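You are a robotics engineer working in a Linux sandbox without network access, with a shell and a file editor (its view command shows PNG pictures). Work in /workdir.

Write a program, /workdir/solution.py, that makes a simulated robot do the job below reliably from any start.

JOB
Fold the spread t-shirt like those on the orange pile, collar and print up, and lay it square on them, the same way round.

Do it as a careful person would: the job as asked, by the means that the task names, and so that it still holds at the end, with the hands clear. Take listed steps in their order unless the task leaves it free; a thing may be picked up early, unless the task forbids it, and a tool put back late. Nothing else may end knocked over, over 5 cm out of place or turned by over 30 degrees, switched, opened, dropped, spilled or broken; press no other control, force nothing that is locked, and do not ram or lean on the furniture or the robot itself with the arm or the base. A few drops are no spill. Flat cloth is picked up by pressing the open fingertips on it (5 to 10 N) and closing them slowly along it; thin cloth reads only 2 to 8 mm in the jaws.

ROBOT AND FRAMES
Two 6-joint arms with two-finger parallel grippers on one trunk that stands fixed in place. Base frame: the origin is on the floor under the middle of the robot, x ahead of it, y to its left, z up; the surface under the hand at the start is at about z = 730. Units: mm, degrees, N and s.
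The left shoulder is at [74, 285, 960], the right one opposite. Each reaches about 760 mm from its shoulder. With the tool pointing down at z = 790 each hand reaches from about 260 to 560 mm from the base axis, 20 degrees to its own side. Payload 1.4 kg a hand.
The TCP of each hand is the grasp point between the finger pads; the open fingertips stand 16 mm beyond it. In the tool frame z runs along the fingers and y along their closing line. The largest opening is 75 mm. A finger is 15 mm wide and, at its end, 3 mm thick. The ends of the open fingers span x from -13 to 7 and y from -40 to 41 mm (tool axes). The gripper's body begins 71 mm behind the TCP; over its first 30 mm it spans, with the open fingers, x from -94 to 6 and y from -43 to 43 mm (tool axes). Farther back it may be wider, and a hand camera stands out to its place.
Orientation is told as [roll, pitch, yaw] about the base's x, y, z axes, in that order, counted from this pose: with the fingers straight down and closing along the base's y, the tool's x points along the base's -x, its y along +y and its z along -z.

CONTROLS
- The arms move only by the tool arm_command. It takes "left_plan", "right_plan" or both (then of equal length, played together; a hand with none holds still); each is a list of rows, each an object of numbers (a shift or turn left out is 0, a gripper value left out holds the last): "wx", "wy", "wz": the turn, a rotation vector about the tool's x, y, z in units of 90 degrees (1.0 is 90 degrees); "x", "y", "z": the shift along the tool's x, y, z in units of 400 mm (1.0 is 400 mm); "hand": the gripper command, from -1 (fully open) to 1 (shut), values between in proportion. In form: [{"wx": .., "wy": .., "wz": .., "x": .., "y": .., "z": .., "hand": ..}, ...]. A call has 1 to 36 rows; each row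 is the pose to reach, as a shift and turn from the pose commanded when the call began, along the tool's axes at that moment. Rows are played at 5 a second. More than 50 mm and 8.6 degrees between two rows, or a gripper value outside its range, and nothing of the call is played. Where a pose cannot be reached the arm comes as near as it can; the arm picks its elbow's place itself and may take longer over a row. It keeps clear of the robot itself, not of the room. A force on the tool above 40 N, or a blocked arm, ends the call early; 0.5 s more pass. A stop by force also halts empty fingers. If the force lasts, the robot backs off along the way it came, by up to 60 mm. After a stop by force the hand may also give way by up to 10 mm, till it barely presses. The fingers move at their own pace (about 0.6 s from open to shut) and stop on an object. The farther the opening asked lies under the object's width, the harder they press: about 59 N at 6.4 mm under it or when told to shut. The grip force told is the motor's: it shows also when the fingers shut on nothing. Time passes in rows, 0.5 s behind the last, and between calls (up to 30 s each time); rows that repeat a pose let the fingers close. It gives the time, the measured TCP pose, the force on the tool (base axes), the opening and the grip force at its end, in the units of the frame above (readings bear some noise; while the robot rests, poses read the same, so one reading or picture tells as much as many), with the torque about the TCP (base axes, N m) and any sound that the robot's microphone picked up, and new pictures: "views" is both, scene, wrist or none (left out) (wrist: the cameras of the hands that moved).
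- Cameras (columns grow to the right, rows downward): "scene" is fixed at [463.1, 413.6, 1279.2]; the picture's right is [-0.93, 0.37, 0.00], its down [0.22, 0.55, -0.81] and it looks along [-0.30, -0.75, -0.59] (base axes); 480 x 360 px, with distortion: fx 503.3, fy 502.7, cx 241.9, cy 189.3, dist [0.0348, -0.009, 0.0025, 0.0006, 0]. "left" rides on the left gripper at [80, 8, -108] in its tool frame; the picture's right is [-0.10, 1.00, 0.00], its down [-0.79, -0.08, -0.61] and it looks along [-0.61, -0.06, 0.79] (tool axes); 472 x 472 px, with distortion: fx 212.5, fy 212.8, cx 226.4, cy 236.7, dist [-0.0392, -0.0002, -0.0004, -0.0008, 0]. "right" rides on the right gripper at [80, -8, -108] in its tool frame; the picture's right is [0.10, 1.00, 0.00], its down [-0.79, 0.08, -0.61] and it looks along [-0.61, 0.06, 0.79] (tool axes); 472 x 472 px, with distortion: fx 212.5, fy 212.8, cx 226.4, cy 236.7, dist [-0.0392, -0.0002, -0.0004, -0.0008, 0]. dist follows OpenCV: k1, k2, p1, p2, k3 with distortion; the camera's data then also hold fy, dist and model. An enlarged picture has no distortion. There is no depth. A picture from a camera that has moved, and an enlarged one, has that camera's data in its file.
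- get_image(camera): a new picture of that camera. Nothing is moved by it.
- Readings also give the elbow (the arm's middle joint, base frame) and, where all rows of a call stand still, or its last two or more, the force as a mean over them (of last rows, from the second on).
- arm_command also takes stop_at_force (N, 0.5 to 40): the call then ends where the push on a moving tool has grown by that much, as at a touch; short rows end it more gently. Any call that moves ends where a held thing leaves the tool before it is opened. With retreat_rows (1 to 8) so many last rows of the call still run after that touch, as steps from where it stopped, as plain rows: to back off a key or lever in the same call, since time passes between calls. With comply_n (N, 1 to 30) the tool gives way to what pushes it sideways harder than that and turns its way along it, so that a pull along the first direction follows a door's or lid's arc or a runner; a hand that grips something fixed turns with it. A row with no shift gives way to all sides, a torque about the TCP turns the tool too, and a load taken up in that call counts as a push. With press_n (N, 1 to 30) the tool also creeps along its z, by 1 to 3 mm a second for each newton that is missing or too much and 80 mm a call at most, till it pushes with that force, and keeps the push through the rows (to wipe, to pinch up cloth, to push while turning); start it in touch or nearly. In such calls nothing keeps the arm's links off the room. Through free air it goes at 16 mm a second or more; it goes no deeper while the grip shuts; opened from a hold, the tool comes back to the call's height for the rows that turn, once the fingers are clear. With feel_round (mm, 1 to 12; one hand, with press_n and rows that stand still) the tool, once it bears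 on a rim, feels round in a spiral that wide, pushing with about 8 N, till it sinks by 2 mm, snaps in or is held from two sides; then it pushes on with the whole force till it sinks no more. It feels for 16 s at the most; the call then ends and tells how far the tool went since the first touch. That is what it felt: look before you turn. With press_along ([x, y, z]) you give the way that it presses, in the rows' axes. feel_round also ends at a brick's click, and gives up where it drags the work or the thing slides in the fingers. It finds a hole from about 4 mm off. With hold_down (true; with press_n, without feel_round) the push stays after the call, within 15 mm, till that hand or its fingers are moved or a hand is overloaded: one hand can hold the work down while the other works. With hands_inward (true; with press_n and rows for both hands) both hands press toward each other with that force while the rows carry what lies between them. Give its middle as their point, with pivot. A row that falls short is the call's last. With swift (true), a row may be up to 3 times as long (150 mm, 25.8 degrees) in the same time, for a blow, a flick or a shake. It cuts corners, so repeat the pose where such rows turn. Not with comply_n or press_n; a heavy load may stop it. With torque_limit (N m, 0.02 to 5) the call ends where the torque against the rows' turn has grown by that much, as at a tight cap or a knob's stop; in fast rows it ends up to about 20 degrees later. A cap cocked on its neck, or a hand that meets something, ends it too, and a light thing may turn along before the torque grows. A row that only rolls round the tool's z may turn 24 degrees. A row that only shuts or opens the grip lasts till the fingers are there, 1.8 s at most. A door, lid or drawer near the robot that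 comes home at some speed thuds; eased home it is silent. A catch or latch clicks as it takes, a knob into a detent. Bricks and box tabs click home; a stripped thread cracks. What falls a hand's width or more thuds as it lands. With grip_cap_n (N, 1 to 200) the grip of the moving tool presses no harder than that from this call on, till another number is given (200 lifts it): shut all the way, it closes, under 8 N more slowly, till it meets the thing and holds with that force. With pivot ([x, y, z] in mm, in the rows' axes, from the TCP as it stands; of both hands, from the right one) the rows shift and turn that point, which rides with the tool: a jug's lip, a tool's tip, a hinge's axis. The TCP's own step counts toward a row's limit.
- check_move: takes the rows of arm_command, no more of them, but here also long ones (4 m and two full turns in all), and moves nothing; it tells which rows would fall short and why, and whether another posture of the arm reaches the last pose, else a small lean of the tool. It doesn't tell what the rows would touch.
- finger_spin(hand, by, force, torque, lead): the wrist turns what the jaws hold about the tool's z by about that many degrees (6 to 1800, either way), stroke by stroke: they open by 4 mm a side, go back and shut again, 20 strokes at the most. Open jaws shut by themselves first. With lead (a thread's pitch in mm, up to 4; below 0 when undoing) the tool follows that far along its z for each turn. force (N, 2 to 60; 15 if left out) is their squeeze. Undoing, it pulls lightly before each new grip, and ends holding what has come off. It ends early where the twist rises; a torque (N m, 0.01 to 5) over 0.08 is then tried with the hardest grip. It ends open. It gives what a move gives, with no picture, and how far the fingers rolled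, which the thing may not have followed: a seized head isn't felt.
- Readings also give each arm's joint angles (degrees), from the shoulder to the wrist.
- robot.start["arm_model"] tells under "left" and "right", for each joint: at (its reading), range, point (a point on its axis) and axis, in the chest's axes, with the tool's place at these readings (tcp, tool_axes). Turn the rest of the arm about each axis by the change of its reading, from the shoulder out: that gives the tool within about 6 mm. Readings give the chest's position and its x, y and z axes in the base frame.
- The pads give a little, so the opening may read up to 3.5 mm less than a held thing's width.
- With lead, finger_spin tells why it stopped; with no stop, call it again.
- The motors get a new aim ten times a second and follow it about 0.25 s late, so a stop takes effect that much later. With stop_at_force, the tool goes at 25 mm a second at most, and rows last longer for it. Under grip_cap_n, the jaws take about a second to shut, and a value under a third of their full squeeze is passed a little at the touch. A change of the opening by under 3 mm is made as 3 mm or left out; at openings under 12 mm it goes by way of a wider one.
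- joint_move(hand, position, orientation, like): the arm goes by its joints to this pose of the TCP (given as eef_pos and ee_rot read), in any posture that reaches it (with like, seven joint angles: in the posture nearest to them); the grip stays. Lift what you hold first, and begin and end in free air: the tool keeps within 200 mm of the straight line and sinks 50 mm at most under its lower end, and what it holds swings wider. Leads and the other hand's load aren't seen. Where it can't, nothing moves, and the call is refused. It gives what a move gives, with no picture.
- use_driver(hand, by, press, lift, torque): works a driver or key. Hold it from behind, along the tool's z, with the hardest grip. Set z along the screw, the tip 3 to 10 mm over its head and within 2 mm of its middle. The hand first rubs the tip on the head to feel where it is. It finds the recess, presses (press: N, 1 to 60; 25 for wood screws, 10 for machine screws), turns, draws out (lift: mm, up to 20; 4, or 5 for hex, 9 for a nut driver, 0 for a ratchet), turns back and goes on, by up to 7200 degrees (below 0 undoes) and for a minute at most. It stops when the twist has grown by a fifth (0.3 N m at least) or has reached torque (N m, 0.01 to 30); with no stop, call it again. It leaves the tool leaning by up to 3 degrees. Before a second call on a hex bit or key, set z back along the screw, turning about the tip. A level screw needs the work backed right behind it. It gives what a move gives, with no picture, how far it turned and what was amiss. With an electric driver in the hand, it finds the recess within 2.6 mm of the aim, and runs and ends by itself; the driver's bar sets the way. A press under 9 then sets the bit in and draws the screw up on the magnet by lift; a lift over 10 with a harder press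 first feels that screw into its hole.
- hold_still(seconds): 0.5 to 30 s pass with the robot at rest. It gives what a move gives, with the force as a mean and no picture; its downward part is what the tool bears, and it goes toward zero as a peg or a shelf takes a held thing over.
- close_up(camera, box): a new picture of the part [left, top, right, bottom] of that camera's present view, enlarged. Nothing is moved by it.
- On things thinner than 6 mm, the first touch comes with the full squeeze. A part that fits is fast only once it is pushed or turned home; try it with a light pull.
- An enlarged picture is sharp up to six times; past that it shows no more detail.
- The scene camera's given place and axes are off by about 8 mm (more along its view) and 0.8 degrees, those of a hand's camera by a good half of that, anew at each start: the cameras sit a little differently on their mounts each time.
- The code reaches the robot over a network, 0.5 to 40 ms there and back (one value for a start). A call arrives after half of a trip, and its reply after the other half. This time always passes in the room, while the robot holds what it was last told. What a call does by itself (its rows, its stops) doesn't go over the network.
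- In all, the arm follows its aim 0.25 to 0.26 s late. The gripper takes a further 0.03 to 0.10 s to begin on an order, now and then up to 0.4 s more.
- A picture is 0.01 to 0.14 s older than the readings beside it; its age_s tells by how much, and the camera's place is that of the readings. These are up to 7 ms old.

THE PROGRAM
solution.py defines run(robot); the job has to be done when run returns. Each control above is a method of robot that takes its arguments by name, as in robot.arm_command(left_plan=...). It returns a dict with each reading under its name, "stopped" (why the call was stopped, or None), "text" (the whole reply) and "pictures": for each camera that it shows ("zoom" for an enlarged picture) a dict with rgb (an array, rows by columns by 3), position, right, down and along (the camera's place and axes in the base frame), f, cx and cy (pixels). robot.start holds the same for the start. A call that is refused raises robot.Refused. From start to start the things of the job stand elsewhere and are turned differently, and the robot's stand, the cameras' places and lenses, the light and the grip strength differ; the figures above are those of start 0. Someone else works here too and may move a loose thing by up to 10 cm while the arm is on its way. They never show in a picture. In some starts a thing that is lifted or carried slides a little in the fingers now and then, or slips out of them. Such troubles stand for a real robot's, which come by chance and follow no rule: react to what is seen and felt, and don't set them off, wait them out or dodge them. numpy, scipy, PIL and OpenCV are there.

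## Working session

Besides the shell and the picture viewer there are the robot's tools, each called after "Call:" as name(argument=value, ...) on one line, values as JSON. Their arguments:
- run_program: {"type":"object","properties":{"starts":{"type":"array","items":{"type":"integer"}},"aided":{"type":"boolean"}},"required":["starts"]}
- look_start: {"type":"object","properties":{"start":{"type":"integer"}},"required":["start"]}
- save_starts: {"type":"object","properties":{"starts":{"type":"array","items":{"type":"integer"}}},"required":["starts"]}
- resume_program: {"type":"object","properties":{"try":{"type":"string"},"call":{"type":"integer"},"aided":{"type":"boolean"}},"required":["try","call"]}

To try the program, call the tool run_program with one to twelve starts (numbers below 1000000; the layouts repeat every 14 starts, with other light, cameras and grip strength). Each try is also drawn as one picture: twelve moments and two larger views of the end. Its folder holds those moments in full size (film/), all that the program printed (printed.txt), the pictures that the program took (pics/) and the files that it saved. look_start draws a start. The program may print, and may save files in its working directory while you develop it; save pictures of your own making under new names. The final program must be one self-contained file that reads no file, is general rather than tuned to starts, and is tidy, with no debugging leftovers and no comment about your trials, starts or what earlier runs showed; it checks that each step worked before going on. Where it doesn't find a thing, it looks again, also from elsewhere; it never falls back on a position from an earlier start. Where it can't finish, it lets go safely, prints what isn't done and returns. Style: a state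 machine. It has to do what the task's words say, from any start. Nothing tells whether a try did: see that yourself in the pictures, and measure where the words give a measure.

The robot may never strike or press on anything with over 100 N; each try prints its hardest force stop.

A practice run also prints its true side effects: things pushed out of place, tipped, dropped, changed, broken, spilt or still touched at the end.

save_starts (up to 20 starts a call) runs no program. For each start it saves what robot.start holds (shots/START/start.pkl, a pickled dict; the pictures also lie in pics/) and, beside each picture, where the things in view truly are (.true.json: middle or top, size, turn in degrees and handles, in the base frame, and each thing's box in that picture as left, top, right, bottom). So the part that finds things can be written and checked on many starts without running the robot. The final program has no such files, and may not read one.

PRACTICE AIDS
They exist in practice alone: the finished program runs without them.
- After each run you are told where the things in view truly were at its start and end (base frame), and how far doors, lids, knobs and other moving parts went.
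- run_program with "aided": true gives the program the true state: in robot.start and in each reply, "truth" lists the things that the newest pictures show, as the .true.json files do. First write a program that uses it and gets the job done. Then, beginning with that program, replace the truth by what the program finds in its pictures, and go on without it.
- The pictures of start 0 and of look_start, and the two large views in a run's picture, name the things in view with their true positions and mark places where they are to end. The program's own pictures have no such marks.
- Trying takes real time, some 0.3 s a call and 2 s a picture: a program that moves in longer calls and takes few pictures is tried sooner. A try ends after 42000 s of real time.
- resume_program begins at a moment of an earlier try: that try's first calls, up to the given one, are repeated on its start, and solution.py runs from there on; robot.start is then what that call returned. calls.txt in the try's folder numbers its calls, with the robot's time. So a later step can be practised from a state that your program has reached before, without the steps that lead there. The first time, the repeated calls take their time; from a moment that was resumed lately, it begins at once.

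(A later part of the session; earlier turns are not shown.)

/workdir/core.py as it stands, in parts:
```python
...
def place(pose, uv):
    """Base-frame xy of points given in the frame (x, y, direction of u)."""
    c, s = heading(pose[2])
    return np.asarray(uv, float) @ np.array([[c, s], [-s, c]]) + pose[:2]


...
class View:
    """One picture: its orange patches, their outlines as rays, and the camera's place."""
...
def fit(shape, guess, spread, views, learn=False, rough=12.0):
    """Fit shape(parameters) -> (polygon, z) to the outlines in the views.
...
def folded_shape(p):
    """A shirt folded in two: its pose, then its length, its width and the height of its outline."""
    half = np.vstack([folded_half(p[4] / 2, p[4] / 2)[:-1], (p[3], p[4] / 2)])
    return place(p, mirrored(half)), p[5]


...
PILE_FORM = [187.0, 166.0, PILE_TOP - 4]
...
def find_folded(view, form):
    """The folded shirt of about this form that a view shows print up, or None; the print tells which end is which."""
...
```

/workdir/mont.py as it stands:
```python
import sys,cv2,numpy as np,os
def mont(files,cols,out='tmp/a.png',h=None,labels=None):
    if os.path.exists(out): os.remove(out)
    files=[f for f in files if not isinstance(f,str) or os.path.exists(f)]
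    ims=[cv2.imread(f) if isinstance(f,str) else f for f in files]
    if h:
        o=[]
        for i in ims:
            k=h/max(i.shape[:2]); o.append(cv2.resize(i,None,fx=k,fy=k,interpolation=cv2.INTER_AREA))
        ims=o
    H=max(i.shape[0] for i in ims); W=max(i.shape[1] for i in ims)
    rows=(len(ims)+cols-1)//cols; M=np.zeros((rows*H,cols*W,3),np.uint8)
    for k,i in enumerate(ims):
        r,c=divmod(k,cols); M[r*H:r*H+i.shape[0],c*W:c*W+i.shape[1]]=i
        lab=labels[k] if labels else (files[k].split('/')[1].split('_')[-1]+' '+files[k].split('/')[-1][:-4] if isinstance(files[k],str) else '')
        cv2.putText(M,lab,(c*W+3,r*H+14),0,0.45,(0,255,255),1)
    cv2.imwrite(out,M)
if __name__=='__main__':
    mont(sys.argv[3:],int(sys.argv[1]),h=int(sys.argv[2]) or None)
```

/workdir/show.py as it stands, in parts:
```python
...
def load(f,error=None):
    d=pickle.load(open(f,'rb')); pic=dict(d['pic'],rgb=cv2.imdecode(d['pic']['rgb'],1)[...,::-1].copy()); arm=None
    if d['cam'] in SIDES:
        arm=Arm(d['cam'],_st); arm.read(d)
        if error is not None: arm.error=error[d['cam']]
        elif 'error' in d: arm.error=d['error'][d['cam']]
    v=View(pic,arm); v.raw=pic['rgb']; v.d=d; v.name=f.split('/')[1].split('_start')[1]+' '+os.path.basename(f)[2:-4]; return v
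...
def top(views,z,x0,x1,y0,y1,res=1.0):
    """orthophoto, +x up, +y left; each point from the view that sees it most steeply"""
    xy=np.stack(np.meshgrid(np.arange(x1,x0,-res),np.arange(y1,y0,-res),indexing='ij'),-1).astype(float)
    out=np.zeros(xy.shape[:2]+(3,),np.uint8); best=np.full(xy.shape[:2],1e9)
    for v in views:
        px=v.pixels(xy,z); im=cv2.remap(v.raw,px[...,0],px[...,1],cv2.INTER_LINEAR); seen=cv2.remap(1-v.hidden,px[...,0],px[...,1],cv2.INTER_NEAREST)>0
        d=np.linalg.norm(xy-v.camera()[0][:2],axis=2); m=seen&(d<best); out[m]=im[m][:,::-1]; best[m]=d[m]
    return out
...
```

Call:
run_program(starts=[100,101,102,103,104,105,106,107,108,109,110,111])

```text
start 100: the program ran to its end; ended at 189 s after 151 calls; force stops 0; side effects: none; picture: runs/025_start100/film.png
truly, at the start (base frame, mm): orange t-shirt middle [397.0, 90.0, 732.0], its own corners (two of the hem, then the upper outer ends) [[622.0, -29.0, 732.0], [578.0, 269.0, 732.0], [264.0, 303.0, 733.0], [331.0, -152.0, 733.0]], the middle of its top edge [219.0, 64.0, 732.0], 100% lying open; folded orange t-shirt middle [312.0, -321.0, 781.0], turned -90.0 degrees; folded orange t-shirt middle [318.0, -323.0, 760.0], turned -89.0 degrees; folded orange t-shirt middle [312.0, -318.0, 740.0], turned -91.0 degrees
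truly, at the end (base frame, mm): orange t-shirt middle [297.0, -330.0, 802.0], its own corners (two of the hem, then the upper outer ends) [[390.0, -305.0, 800.0], [385.0, -364.0, 798.0], [336.0, -300.0, 805.0], [283.0, -315.0, 796.0]], the middle of its top edge [386.0, -333.0, 798.0], 28% lying open; folded orange t-shirt middle [312.0, -321.0, 781.0], turned -90.0 degrees; folded orange t-shirt middle [318.0, -323.0, 760.0], turned -89.0 degrees; folded orange t-shirt middle [312.0, -318.0, 740.0], turned -91.0 degrees
Done: the shirt lies on the pile, its size off by 10 mm and its edges by up to 10 mm

start 101: the program ran to its end; ended at 211 s after 169 calls; force stops 0; side effects: none; picture: runs/025_start101/film.png
truly, at the start (base frame, mm): orange t-shirt middle [526.0, 87.0, 732.0], its own corners (two of the hem, then the upper outer ends) [[709.0, -90.0, 732.0], [750.0, 209.0, 732.0], [458.0, 329.0, 733.0], [395.0, -127.0, 733.0]], the middle of its top edge [348.0, 112.0, 732.0], 100% lying open; folded orange t-shirt middle [412.0, -321.0, 781.0], turned -90.0 degrees; folded orange t-shirt middle [418.0, -323.0, 760.0], turned -89.0 degrees; folded orange t-shirt middle [412.0, -318.0, 740.0], turned -91.0 degrees
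truly, at the end (base frame, mm): orange t-shirt middle [401.0, -319.0, 803.0], its own corners (two of the hem, then the upper outer ends) [[491.0, -294.0, 800.0], [499.0, -345.0, 799.0], [429.0, -276.0, 805.0], [387.0, -320.0, 796.0]], the middle of its top edge [485.0, -327.0, 797.0], 27% lying open; folded orange t-shirt middle [412.0, -321.0, 781.0], turned -90.0 degrees; folded orange t-shirt middle [418.0, -323.0, 760.0], turned -89.0 degrees; folded orange t-shirt middle [412.0, -318.0, 740.0], turned -91.0 degrees
Done: the shirt lies on the pile, its size off by 7 mm and its edges by up to 14 mm

start 102: the program ran to its end; ended at 219 s after 161 calls; force stops 0; side effects: none; picture: runs/025_start102/film.png
truly, at the start (base frame, mm): orange t-shirt middle [416.0, -57.0, 732.0], its own corners (two of the hem, then the upper outer ends) [[636.0, -185.0, 732.0], [604.0, 115.0, 733.0], [291.0, 162.0, 733.0], [340.0, -296.0, 733.0]], the middle of its top edge [237.0, -76.0, 732.0], 100% lying open; folded orange t-shirt middle [312.0, -471.0, 781.0], turned -90.0 degrees; folded orange t-shirt middle [318.0, -473.0, 760.0], turned -89.0 degrees; folded orange t-shirt middle [312.0, -468.0, 740.0], turned -91.0 degrees
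truly, at the end (base frame, mm): orange t-shirt middle [301.0, -473.0, 802.0], its own corners (two of the hem, then the upper outer ends) [[415.0, -450.0, 797.0], [408.0, -514.0, 799.0], [316.0, -439.0, 803.0], [311.0, -450.0, 798.0]], the middle of its top edge [375.0, -496.0, 797.0], 29% lying open; folded orange t-shirt middle [309.0, -472.0, 781.0], turned -90.0 degrees; folded orange t-shirt middle [316.0, -473.0, 760.0], turned -89.0 degrees; folded orange t-shirt middle [310.0, -468.0, 740.0], turned -92.0 degrees
Done: the shirt lies on the pile, its size off by 11 mm and its edges by up to 15 mm

start 103: the program ran to its end; ended at 196 s after 153 calls; force stops 0; side effects: none; picture: runs/025_start103/film.png
truly, at the start (base frame, mm): orange t-shirt middle [509.0, 101.0, 732.0], its own corners (two of the hem, then the upper outer ends) [[728.0, -29.0, 732.0], [699.0, 271.0, 732.0], [386.0, 321.0, 733.0], [431.0, -138.0, 733.0]], the middle of its top edge [330.0, 84.0, 732.0], 100% lying open; folded orange t-shirt middle [412.0, -371.0, 781.0], turned -90.0 degrees; folded orange t-shirt middle [418.0, -373.0, 760.0], turned -89.0 degrees; folded orange t-shirt middle [412.0, -368.0, 740.0], turned -91.0 degrees
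truly, at the end (base frame, mm): orange t-shirt middle [401.0, -365.0, 802.0], its own corners (two of the hem, then the upper outer ends) [[497.0, -343.0, 801.0], [502.0, -386.0, 802.0], [441.0, -327.0, 801.0], [366.0, -359.0, 796.0]], the middle of its top edge [478.0, -366.0, 797.0], 28% lying open; folded orange t-shirt middle [412.0, -371.0, 781.0], turned -90.0 degrees; folded orange t-shirt middle [418.0, -373.0, 760.0], turned -89.0 degrees; folded orange t-shirt middle [412.0, -368.0, 740.0], turned -91.0 degrees
Done: the shirt lies on the pile, its size off by 2 mm and its edges by up to 15 mm

start 104: the program ran to its end; ended at 207 s after 167 calls; force stops 0; side effects: none; picture: runs/025_start104/film.png
truly, at the start (base frame, mm): orange t-shirt middle [501.0, 123.0, 732.0], its own corners (two of the hem, then the upper outer ends) [[678.0, -60.0, 732.0], [729.0, 237.0, 732.0], [440.0, 366.0, 733.0], [363.0, -87.0, 733.0]], the middle of its top edge [324.0, 153.0, 732.0], 100% lying open; folded orange t-shirt middle [412.0, -321.0, 781.0], turned -90.0 degrees; folded orange t-shirt middle [418.0, -323.0, 760.0], turned -89.0 degrees; folded orange t-shirt middle [412.0, -318.0, 740.0], turned -91.0 degrees
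truly, at the end (base frame, mm): orange t-shirt middle [393.0, -327.0, 802.0], its own corners (two of the hem, then the upper outer ends) [[500.0, -308.0, 802.0], [494.0, -373.0, 800.0], [413.0, -297.0, 808.0], [370.0, -306.0, 796.0]], the middle of its top edge [477.0, -328.0, 797.0], 30% lying open; folded orange t-shirt middle [412.0, -321.0, 781.0], turned -90.0 degrees; folded orange t-shirt middle [418.0, -323.0, 760.0], turned -89.0 degrees; folded orange t-shirt middle [412.0, -318.0, 740.0], turned -91.0 degrees
Done: the shirt lies on the pile, its size off by 17 mm and its edges by up to 13 mm

start 105: the program ran to its end; ended at 197 s after 151 calls; force stops 0; side effects: none; picture: runs/025_start105/film.png
truly, at the start (base frame, mm): orange t-shirt middle [429.0, 78.0, 732.0], its own corners (two of the hem, then the upper outer ends) [[627.0, -81.0, 732.0], [641.0, 219.0, 732.0], [338.0, 312.0, 733.0], [318.0, -148.0, 733.0]], the middle of its top edge [249.0, 86.0, 732.0], 100% lying open; folded orange t-shirt middle [312.0, -371.0, 781.0], turned -90.0 degrees; folded orange t-shirt middle [318.0, -373.0, 760.0], turned -89.0 degrees; folded orange t-shirt middle [312.0, -368.0, 740.0], turned -91.0 degrees
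truly, at the end (base frame, mm): orange t-shirt middle [305.0, -369.0, 802.0], its own corners (two of the hem, then the upper outer ends) [[404.0, -333.0, 807.0], [407.0, -409.0, 800.0], [345.0, -350.0, 796.0], [272.0, -358.0, 796.0]], the middle of its top edge [391.0, -367.0, 797.0], 30% lying open; folded orange t-shirt middle [312.0, -371.0, 781.0], turned -90.0 degrees; folded orange t-shirt middle [318.0, -373.0, 760.0], turned -89.0 degrees; folded orange t-shirt middle [312.0, -368.0, 740.0], turned -91.0 degrees
Done: the shirt lies on the pile, its size off by 23 mm and its edges by up to 20 mm

start 106: the program ran to its end; ended at 222 s after 173 calls; force stops 0; side effects: none; picture: runs/025_start106/film.png
truly, at the start (base frame, mm): orange t-shirt middle [467.0, -4.0, 732.0], its own corners (two of the hem, then the upper outer ends) [[635.0, -195.0, 732.0], [700.0, 99.0, 732.0], [418.0, 242.0, 733.0], [319.0, -207.0, 733.0]], the middle of its top edge [291.0, 35.0, 732.0], 100% lying open; folded orange t-shirt middle [362.0, -421.0, 781.0], turned -90.0 degrees; folded orange t-shirt middle [368.0, -423.0, 760.0], turned -89.0 degrees; folded orange t-shirt middle [362.0, -418.0, 740.0], turned -91.0 degrees
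truly, at the end (base frame, mm): orange t-shirt middle [342.0, -420.0, 802.0], its own corners (two of the hem, then the upper outer ends) [[444.0, -395.0, 801.0], [435.0, -440.0, 804.0], [369.0, -384.0, 801.0], [296.0, -390.0, 796.0]], the middle of its top edge [423.0, -431.0, 797.0], 28% lying open; folded orange t-shirt middle [361.0, -416.0, 781.0], turned -93.0 degrees; folded orange t-shirt middle [367.0, -418.0, 760.0], turned -91.0 degrees; folded orange t-shirt middle [361.0, -413.0, 740.0], turned -94.0 degrees
Done: the shirt lies on the pile, its size off by 13 mm and its edges by up to 11 mm

start 107: the program ran to its end; ended at 200 s after 151 calls; force stops 0; side effects: none; picture: runs/025_start107/film.png
truly, at the start (base frame, mm): orange t-shirt middle [432.0, -45.0, 732.0], its own corners (two of the hem, then the upper outer ends) [[616.0, -221.0, 732.0], [655.0, 78.0, 733.0], [362.0, 197.0, 733.0], [302.0, -260.0, 733.0]], the middle of its top edge [254.0, -21.0, 732.0], 100% lying open; folded orange t-shirt middle [312.0, -471.0, 781.0], turned -90.0 degrees; folded orange t-shirt middle [318.0, -473.0, 760.0], turned -89.0 degrees; folded orange t-shirt middle [312.0, -468.0, 740.0], turned -91.0 degrees
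truly, at the end (base frame, mm): orange t-shirt middle [309.0, -473.0, 802.0], its own corners (two of the hem, then the upper outer ends) [[408.0, -440.0, 801.0], [401.0, -492.0, 804.0], [350.0, -445.0, 799.0], [293.0, -443.0, 797.0]], the middle of its top edge [382.0, -485.0, 801.0], 29% lying open; folded orange t-shirt middle [312.0, -471.0, 781.0], turned -90.0 degrees; folded orange t-shirt middle [318.0, -473.0, 760.0], turned -89.0 degrees; folded orange t-shirt middle [312.0, -468.0, 740.0], turned -91.0 degrees
Done: the shirt lies on the pile, its size off by 17 mm and its edges by up to 11 mm

start 108: the program ran to its end; ended at 207 s after 156 calls; force stops 0; side effects: none; picture: runs/025_start108/film.png
truly, at the start (base frame, mm): orange t-shirt middle [481.0, -89.0, 732.0], its own corners (two of the hem, then the upper outer ends) [[695.0, -227.0, 732.0], [677.0, 73.0, 732.0], [366.0, 134.0, 733.0], [394.0, -325.0, 733.0]], the middle of its top edge [301.0, -100.0, 732.0], 100% lying open; folded orange t-shirt middle [362.0, -521.0, 781.0], turned -90.0 degrees; folded orange t-shirt middle [368.0, -523.0, 760.0], turned -89.0 degrees; folded orange t-shirt middle [362.0, -518.0, 740.0], turned -91.0 degrees
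truly, at the end (base frame, mm): orange t-shirt middle [342.0, -525.0, 803.0], its own corners (two of the hem, then the upper outer ends) [[436.0, -498.0, 801.0], [439.0, -552.0, 798.0], [361.0, -504.0, 796.0], [337.0, -503.0, 796.0]], the middle of its top edge [426.0, -543.0, 797.0], 29% lying open; folded orange t-shirt middle [362.0, -521.0, 781.0], turned -90.0 degrees; folded orange t-shirt middle [368.0, -523.0, 760.0], turned -89.0 degrees; folded orange t-shirt middle [362.0, -518.0, 740.0], turned -91.0 degrees
Not done neatly: the shirt lies on the pile, its size off by 27 mm and its edges by up to 16 mm

start 109: the program ran to its end; ended at 214 s after 169 calls; force stops 0; side effects: none; picture: runs/025_start109/film.png
truly, at the start (base frame, mm): orange t-shirt middle [479.0, 92.0, 732.0], its own corners (two of the hem, then the upper outer ends) [[618.0, -120.0, 732.0], [723.0, 162.0, 732.0], [465.0, 344.0, 733.0], [303.0, -88.0, 733.0]], the middle of its top edge [310.0, 156.0, 732.0], 100% lying open; folded orange t-shirt middle [362.0, -371.0, 781.0], turned -90.0 degrees; folded orange t-shirt middle [368.0, -373.0, 760.0], turned -89.0 degrees; folded orange t-shirt middle [362.0, -368.0, 740.0], turned -91.0 degrees
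truly, at the end (base frame, mm): orange t-shirt middle [345.0, -381.0, 802.0], its own corners (two of the hem, then the upper outer ends) [[445.0, -360.0, 801.0], [437.0, -407.0, 797.0], [374.0, -330.0, 806.0], [343.0, -380.0, 796.0]], the middle of its top edge [428.0, -385.0, 796.0], 28% lying open; folded orange t-shirt middle [362.0, -371.0, 781.0], turned -90.0 degrees; folded orange t-shirt middle [368.0, -373.0, 760.0], turned -89.0 degrees; folded orange t-shirt middle [362.0, -368.0, 740.0], turned -91.0 degrees
Done: the shirt lies on the pile, its size off by 6 mm and its edges by up to 10 mm

start 110: the program ran to its end; ended at 211 s after 162 calls; force stops 0; side effects: none; picture: runs/025_start110/film.png
truly, at the start (base frame, mm): orange t-shirt middle [428.0, 1.0, 732.0], its own corners (two of the hem, then the upper outer ends) [[590.0, -195.0, 732.0], [664.0, 97.0, 732.0], [387.0, 249.0, 733.0], [274.0, -197.0, 733.0]], the middle of its top edge [254.0, 45.0, 732.0], 100% lying open; folded orange t-shirt middle [312.0, -421.0, 781.0], turned -90.0 degrees; folded orange t-shirt middle [318.0, -423.0, 760.0], turned -89.0 degrees; folded orange t-shirt middle [312.0, -418.0, 740.0], turned -91.0 degrees
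truly, at the end (base frame, mm): orange t-shirt middle [300.0, -426.0, 803.0], its own corners (two of the hem, then the upper outer ends) [[410.0, -395.0, 814.0], [405.0, -457.0, 799.0], [318.0, -386.0, 809.0], [296.0, -437.0, 796.0]], the middle of its top edge [363.0, -435.0, 797.0], 29% lying open; folded orange t-shirt middle [312.0, -421.0, 781.0], turned -90.0 degrees; folded orange t-shirt middle [318.0, -423.0, 760.0], turned -89.0 degrees; folded orange t-shirt middle [312.0, -418.0, 740.0], turned -91.0 degrees
Done: the shirt lies on the pile, its size off by 5 mm and its edges by up to 9 mm

start 111: the program ran to its end; ended at 208 s after 157 calls; force stops 0; side effects: none; picture: runs/025_start111/film.png
truly, at the start (base frame, mm): orange t-shirt middle [374.0, -90.0, 732.0], its own corners (two of the hem, then the upper outer ends) [[575.0, -247.0, 732.0], [584.0, 54.0, 732.0], [280.0, 143.0, 733.0], [266.0, -317.0, 733.0]], the middle of its top edge [194.0, -85.0, 732.0], 100% lying open; folded orange t-shirt middle [312.0, -471.0, 781.0], turned -90.0 degrees; folded orange t-shirt middle [318.0, -473.0, 760.0], turned -89.0 degrees; folded orange t-shirt middle [312.0, -468.0, 740.0], turned -91.0 degrees
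truly, at the end (base frame, mm): orange t-shirt middle [299.0, -476.0, 802.0], its own corners (two of the hem, then the upper outer ends) [[403.0, -453.0, 802.0], [399.0, -510.0, 799.0], [327.0, -453.0, 805.0], [286.0, -458.0, 796.0]], the middle of its top edge [378.0, -490.0, 797.0], 31% lying open; folded orange t-shirt middle [312.0, -471.0, 781.0], turned -90.0 degrees; folded orange t-shirt middle [318.0, -473.0, 760.0], turned -89.0 degrees; folded orange t-shirt middle [312.0, -468.0, 740.0], turned -91.0 degrees
Done: the shirt lies on the pile, its size off by 18 mm and its edges by up to 16 mm
```

```bash
cd /workdir; ls runs/025_start108/pics | tail -8; cat runs/025_start108/pics/$(ls runs/025_start108/pics | grep json | tail -1) | head -c 600
```

```text
147_right.json
147_right.png
149_right.json
149_right.png
179_right.json
179_right.png
181_right.json
181_right.png
{"position": [318.8, -481.3, 1047.5], "right": [0.724, 0.6897, 0.0075], "down": [0.5443, -0.5779, 0.6081], "along": [0.4238, -0.4361, -0.7938], "f": 212.5, "cx": 226.4, "cy": 236.7, "fy": 212.8, "dist": [-0.0392, -0.0002, -0.0004, -0.0008, 0], "model": "radial", "age_s": 0.014}
```

View /workdir/runs/025_start108/film.png

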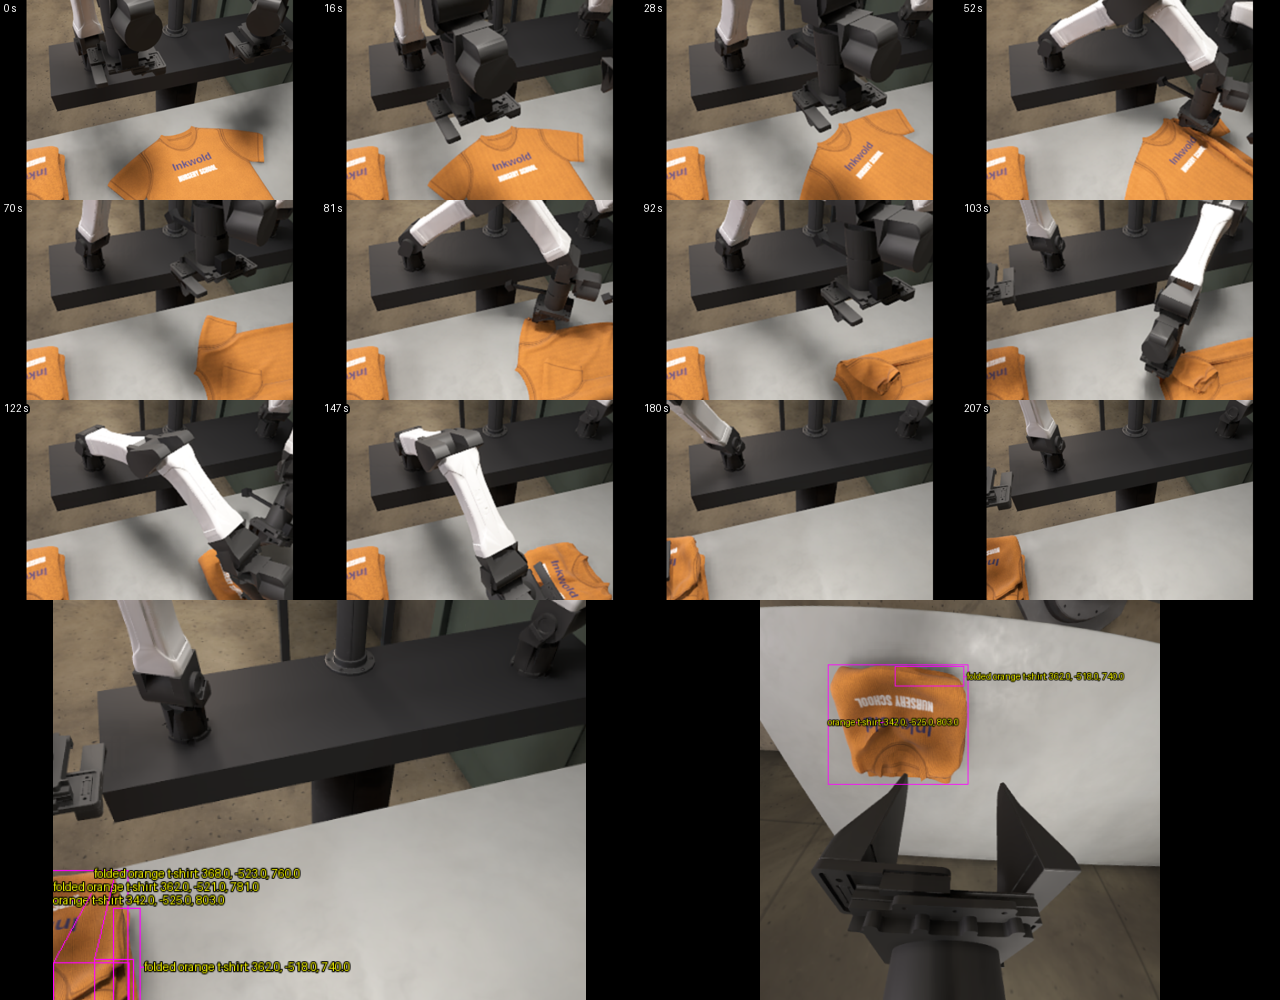

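```bash
cd /workdir && cat > t31.py <<'E'
# end views of a clean run from pics/: top view before and after smoothing (t31.py RUN top|oblique|bundle)
import sys,glob,json,cv2,numpy as np
from core import *
from show import top
from mont import mont
run,kind=sys.argv[1:3]; ims=[];lab=[]
def pic(f):
    d=json.load(open(f[:-3]+'json')); d['rgb']=cv2.imread(f)[...,::-1].copy(); v=View(d); v.raw=d['rgb']; return v
for d in sorted(glob.glob(f'runs/{run}_start*'),key=lambda d:int(d.split('start')[1])):
    s=d.split('start')[1]
    if len(sys.argv)>3 and s not in sys.argv[3:]: continue
    fs=sorted(glob.glob(d+'/pics/*_right.png'))
    if kind=='oblique':
        ims.append(cv2.resize(pic(fs[-1]).raw[:260,90:370,::-1],None,fx=1.15,fy=1.15,interpolation=cv2.INTER_CUBIC)); lab.append(s)
    elif kind=='top':
        p=pic(fs[-9]); g=find_folded(p,PILE_FORM); g=fit(folded_shape,g,[20,20,10,10,10,1],[p])[0]; c=place(g,(g[3]/2,0))
        for f in (fs[-4],fs[-2]):
            im=top([pic(f)],816,c[0]-140,c[0]+140,c[1]-135,c[1]+135,1.25)
            P=folded_shape(g)[0]; cv2.polylines(im,[np.c_[(c[1]+135-P[:,1])/1.25,(c[0]+140-P[:,0])/1.25].astype(np.int32)],True,(255,255,0)); ims.append(im); lab.append(s)
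    else:
        ims.append(pic(fs[-7]).raw[:260,90:370,::-1]); lab.append(s)
mont(ims,6 if kind=='top' else 4,labels=lab)
E
python t31.py 025 top; cp tmp/a.png tmp/b.png; python t31.py 025 oblique
```

```text
(no output)
```

View /workdir/tmp/b.png

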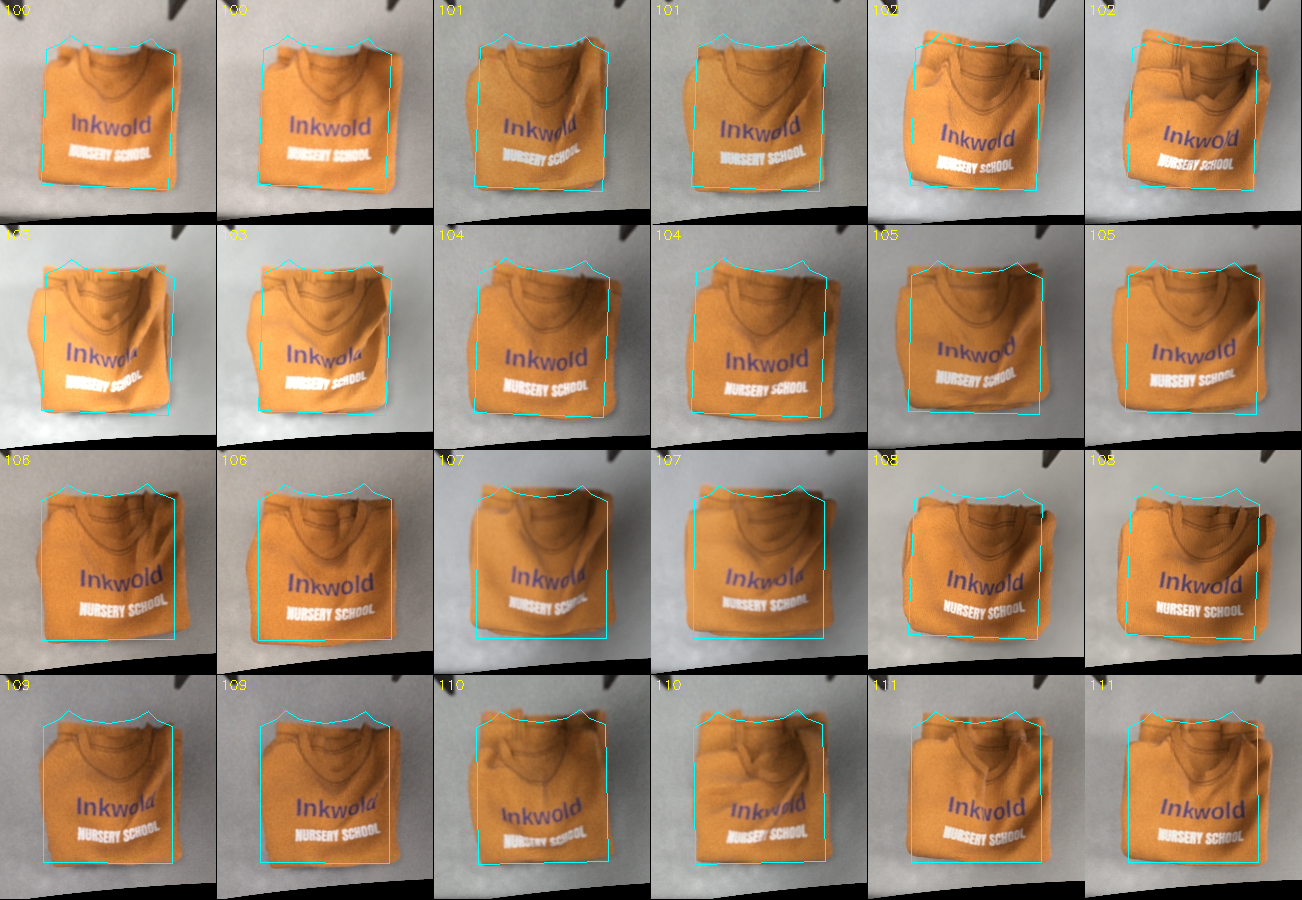

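View /workdir/tmp/a.png

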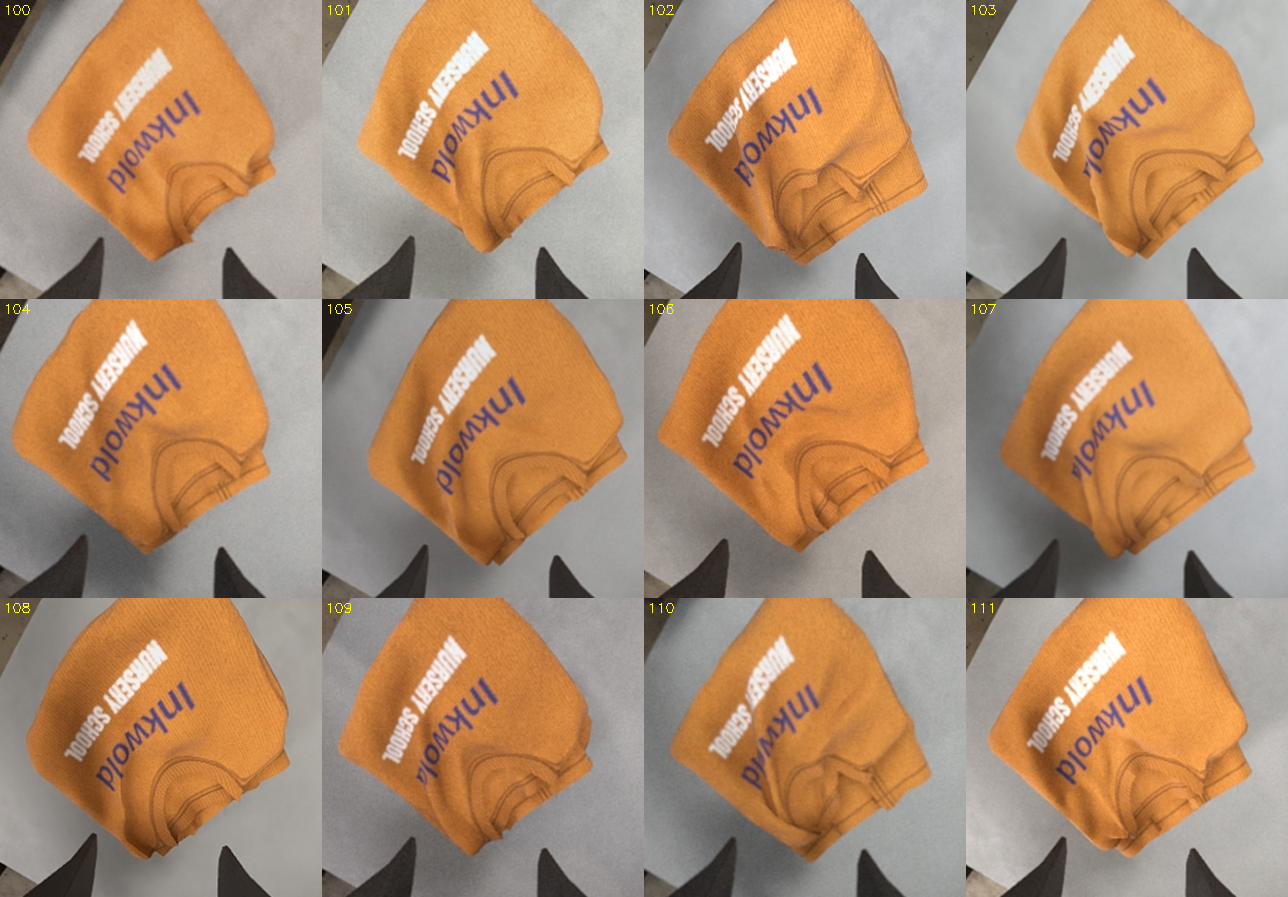

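```bash
cd /workdir && ls
```

```text
__pycache__
build.sh
cal.py
cal2.py
cal3.py
core.py
dev.py
final.py
final_solution.py
kin.py
mock.py
mont.py
p1_head.py
p2_arm.py
p3_vision.py
p4_motion.py
p5_job.py
per.py
pics
runs
shots
show.py
solution.py
stage.py
start0
t1.py
t10.py
t10f.py
t11.py
t12.py
t13.py
t14.py
t15.py
t16.py
t17.py
t18.py
t19.py
t2.py
t20.py
t21.py
t22.py
t23.py
t24.py
t25.py
t26.py
t27.py
t28.py
t29.py
t3.py
t30.py
t31.py
t4.py
t5.py
t6.py
t7.py
t8.py
t9.py
tmp
vis.py
wrap.py
```

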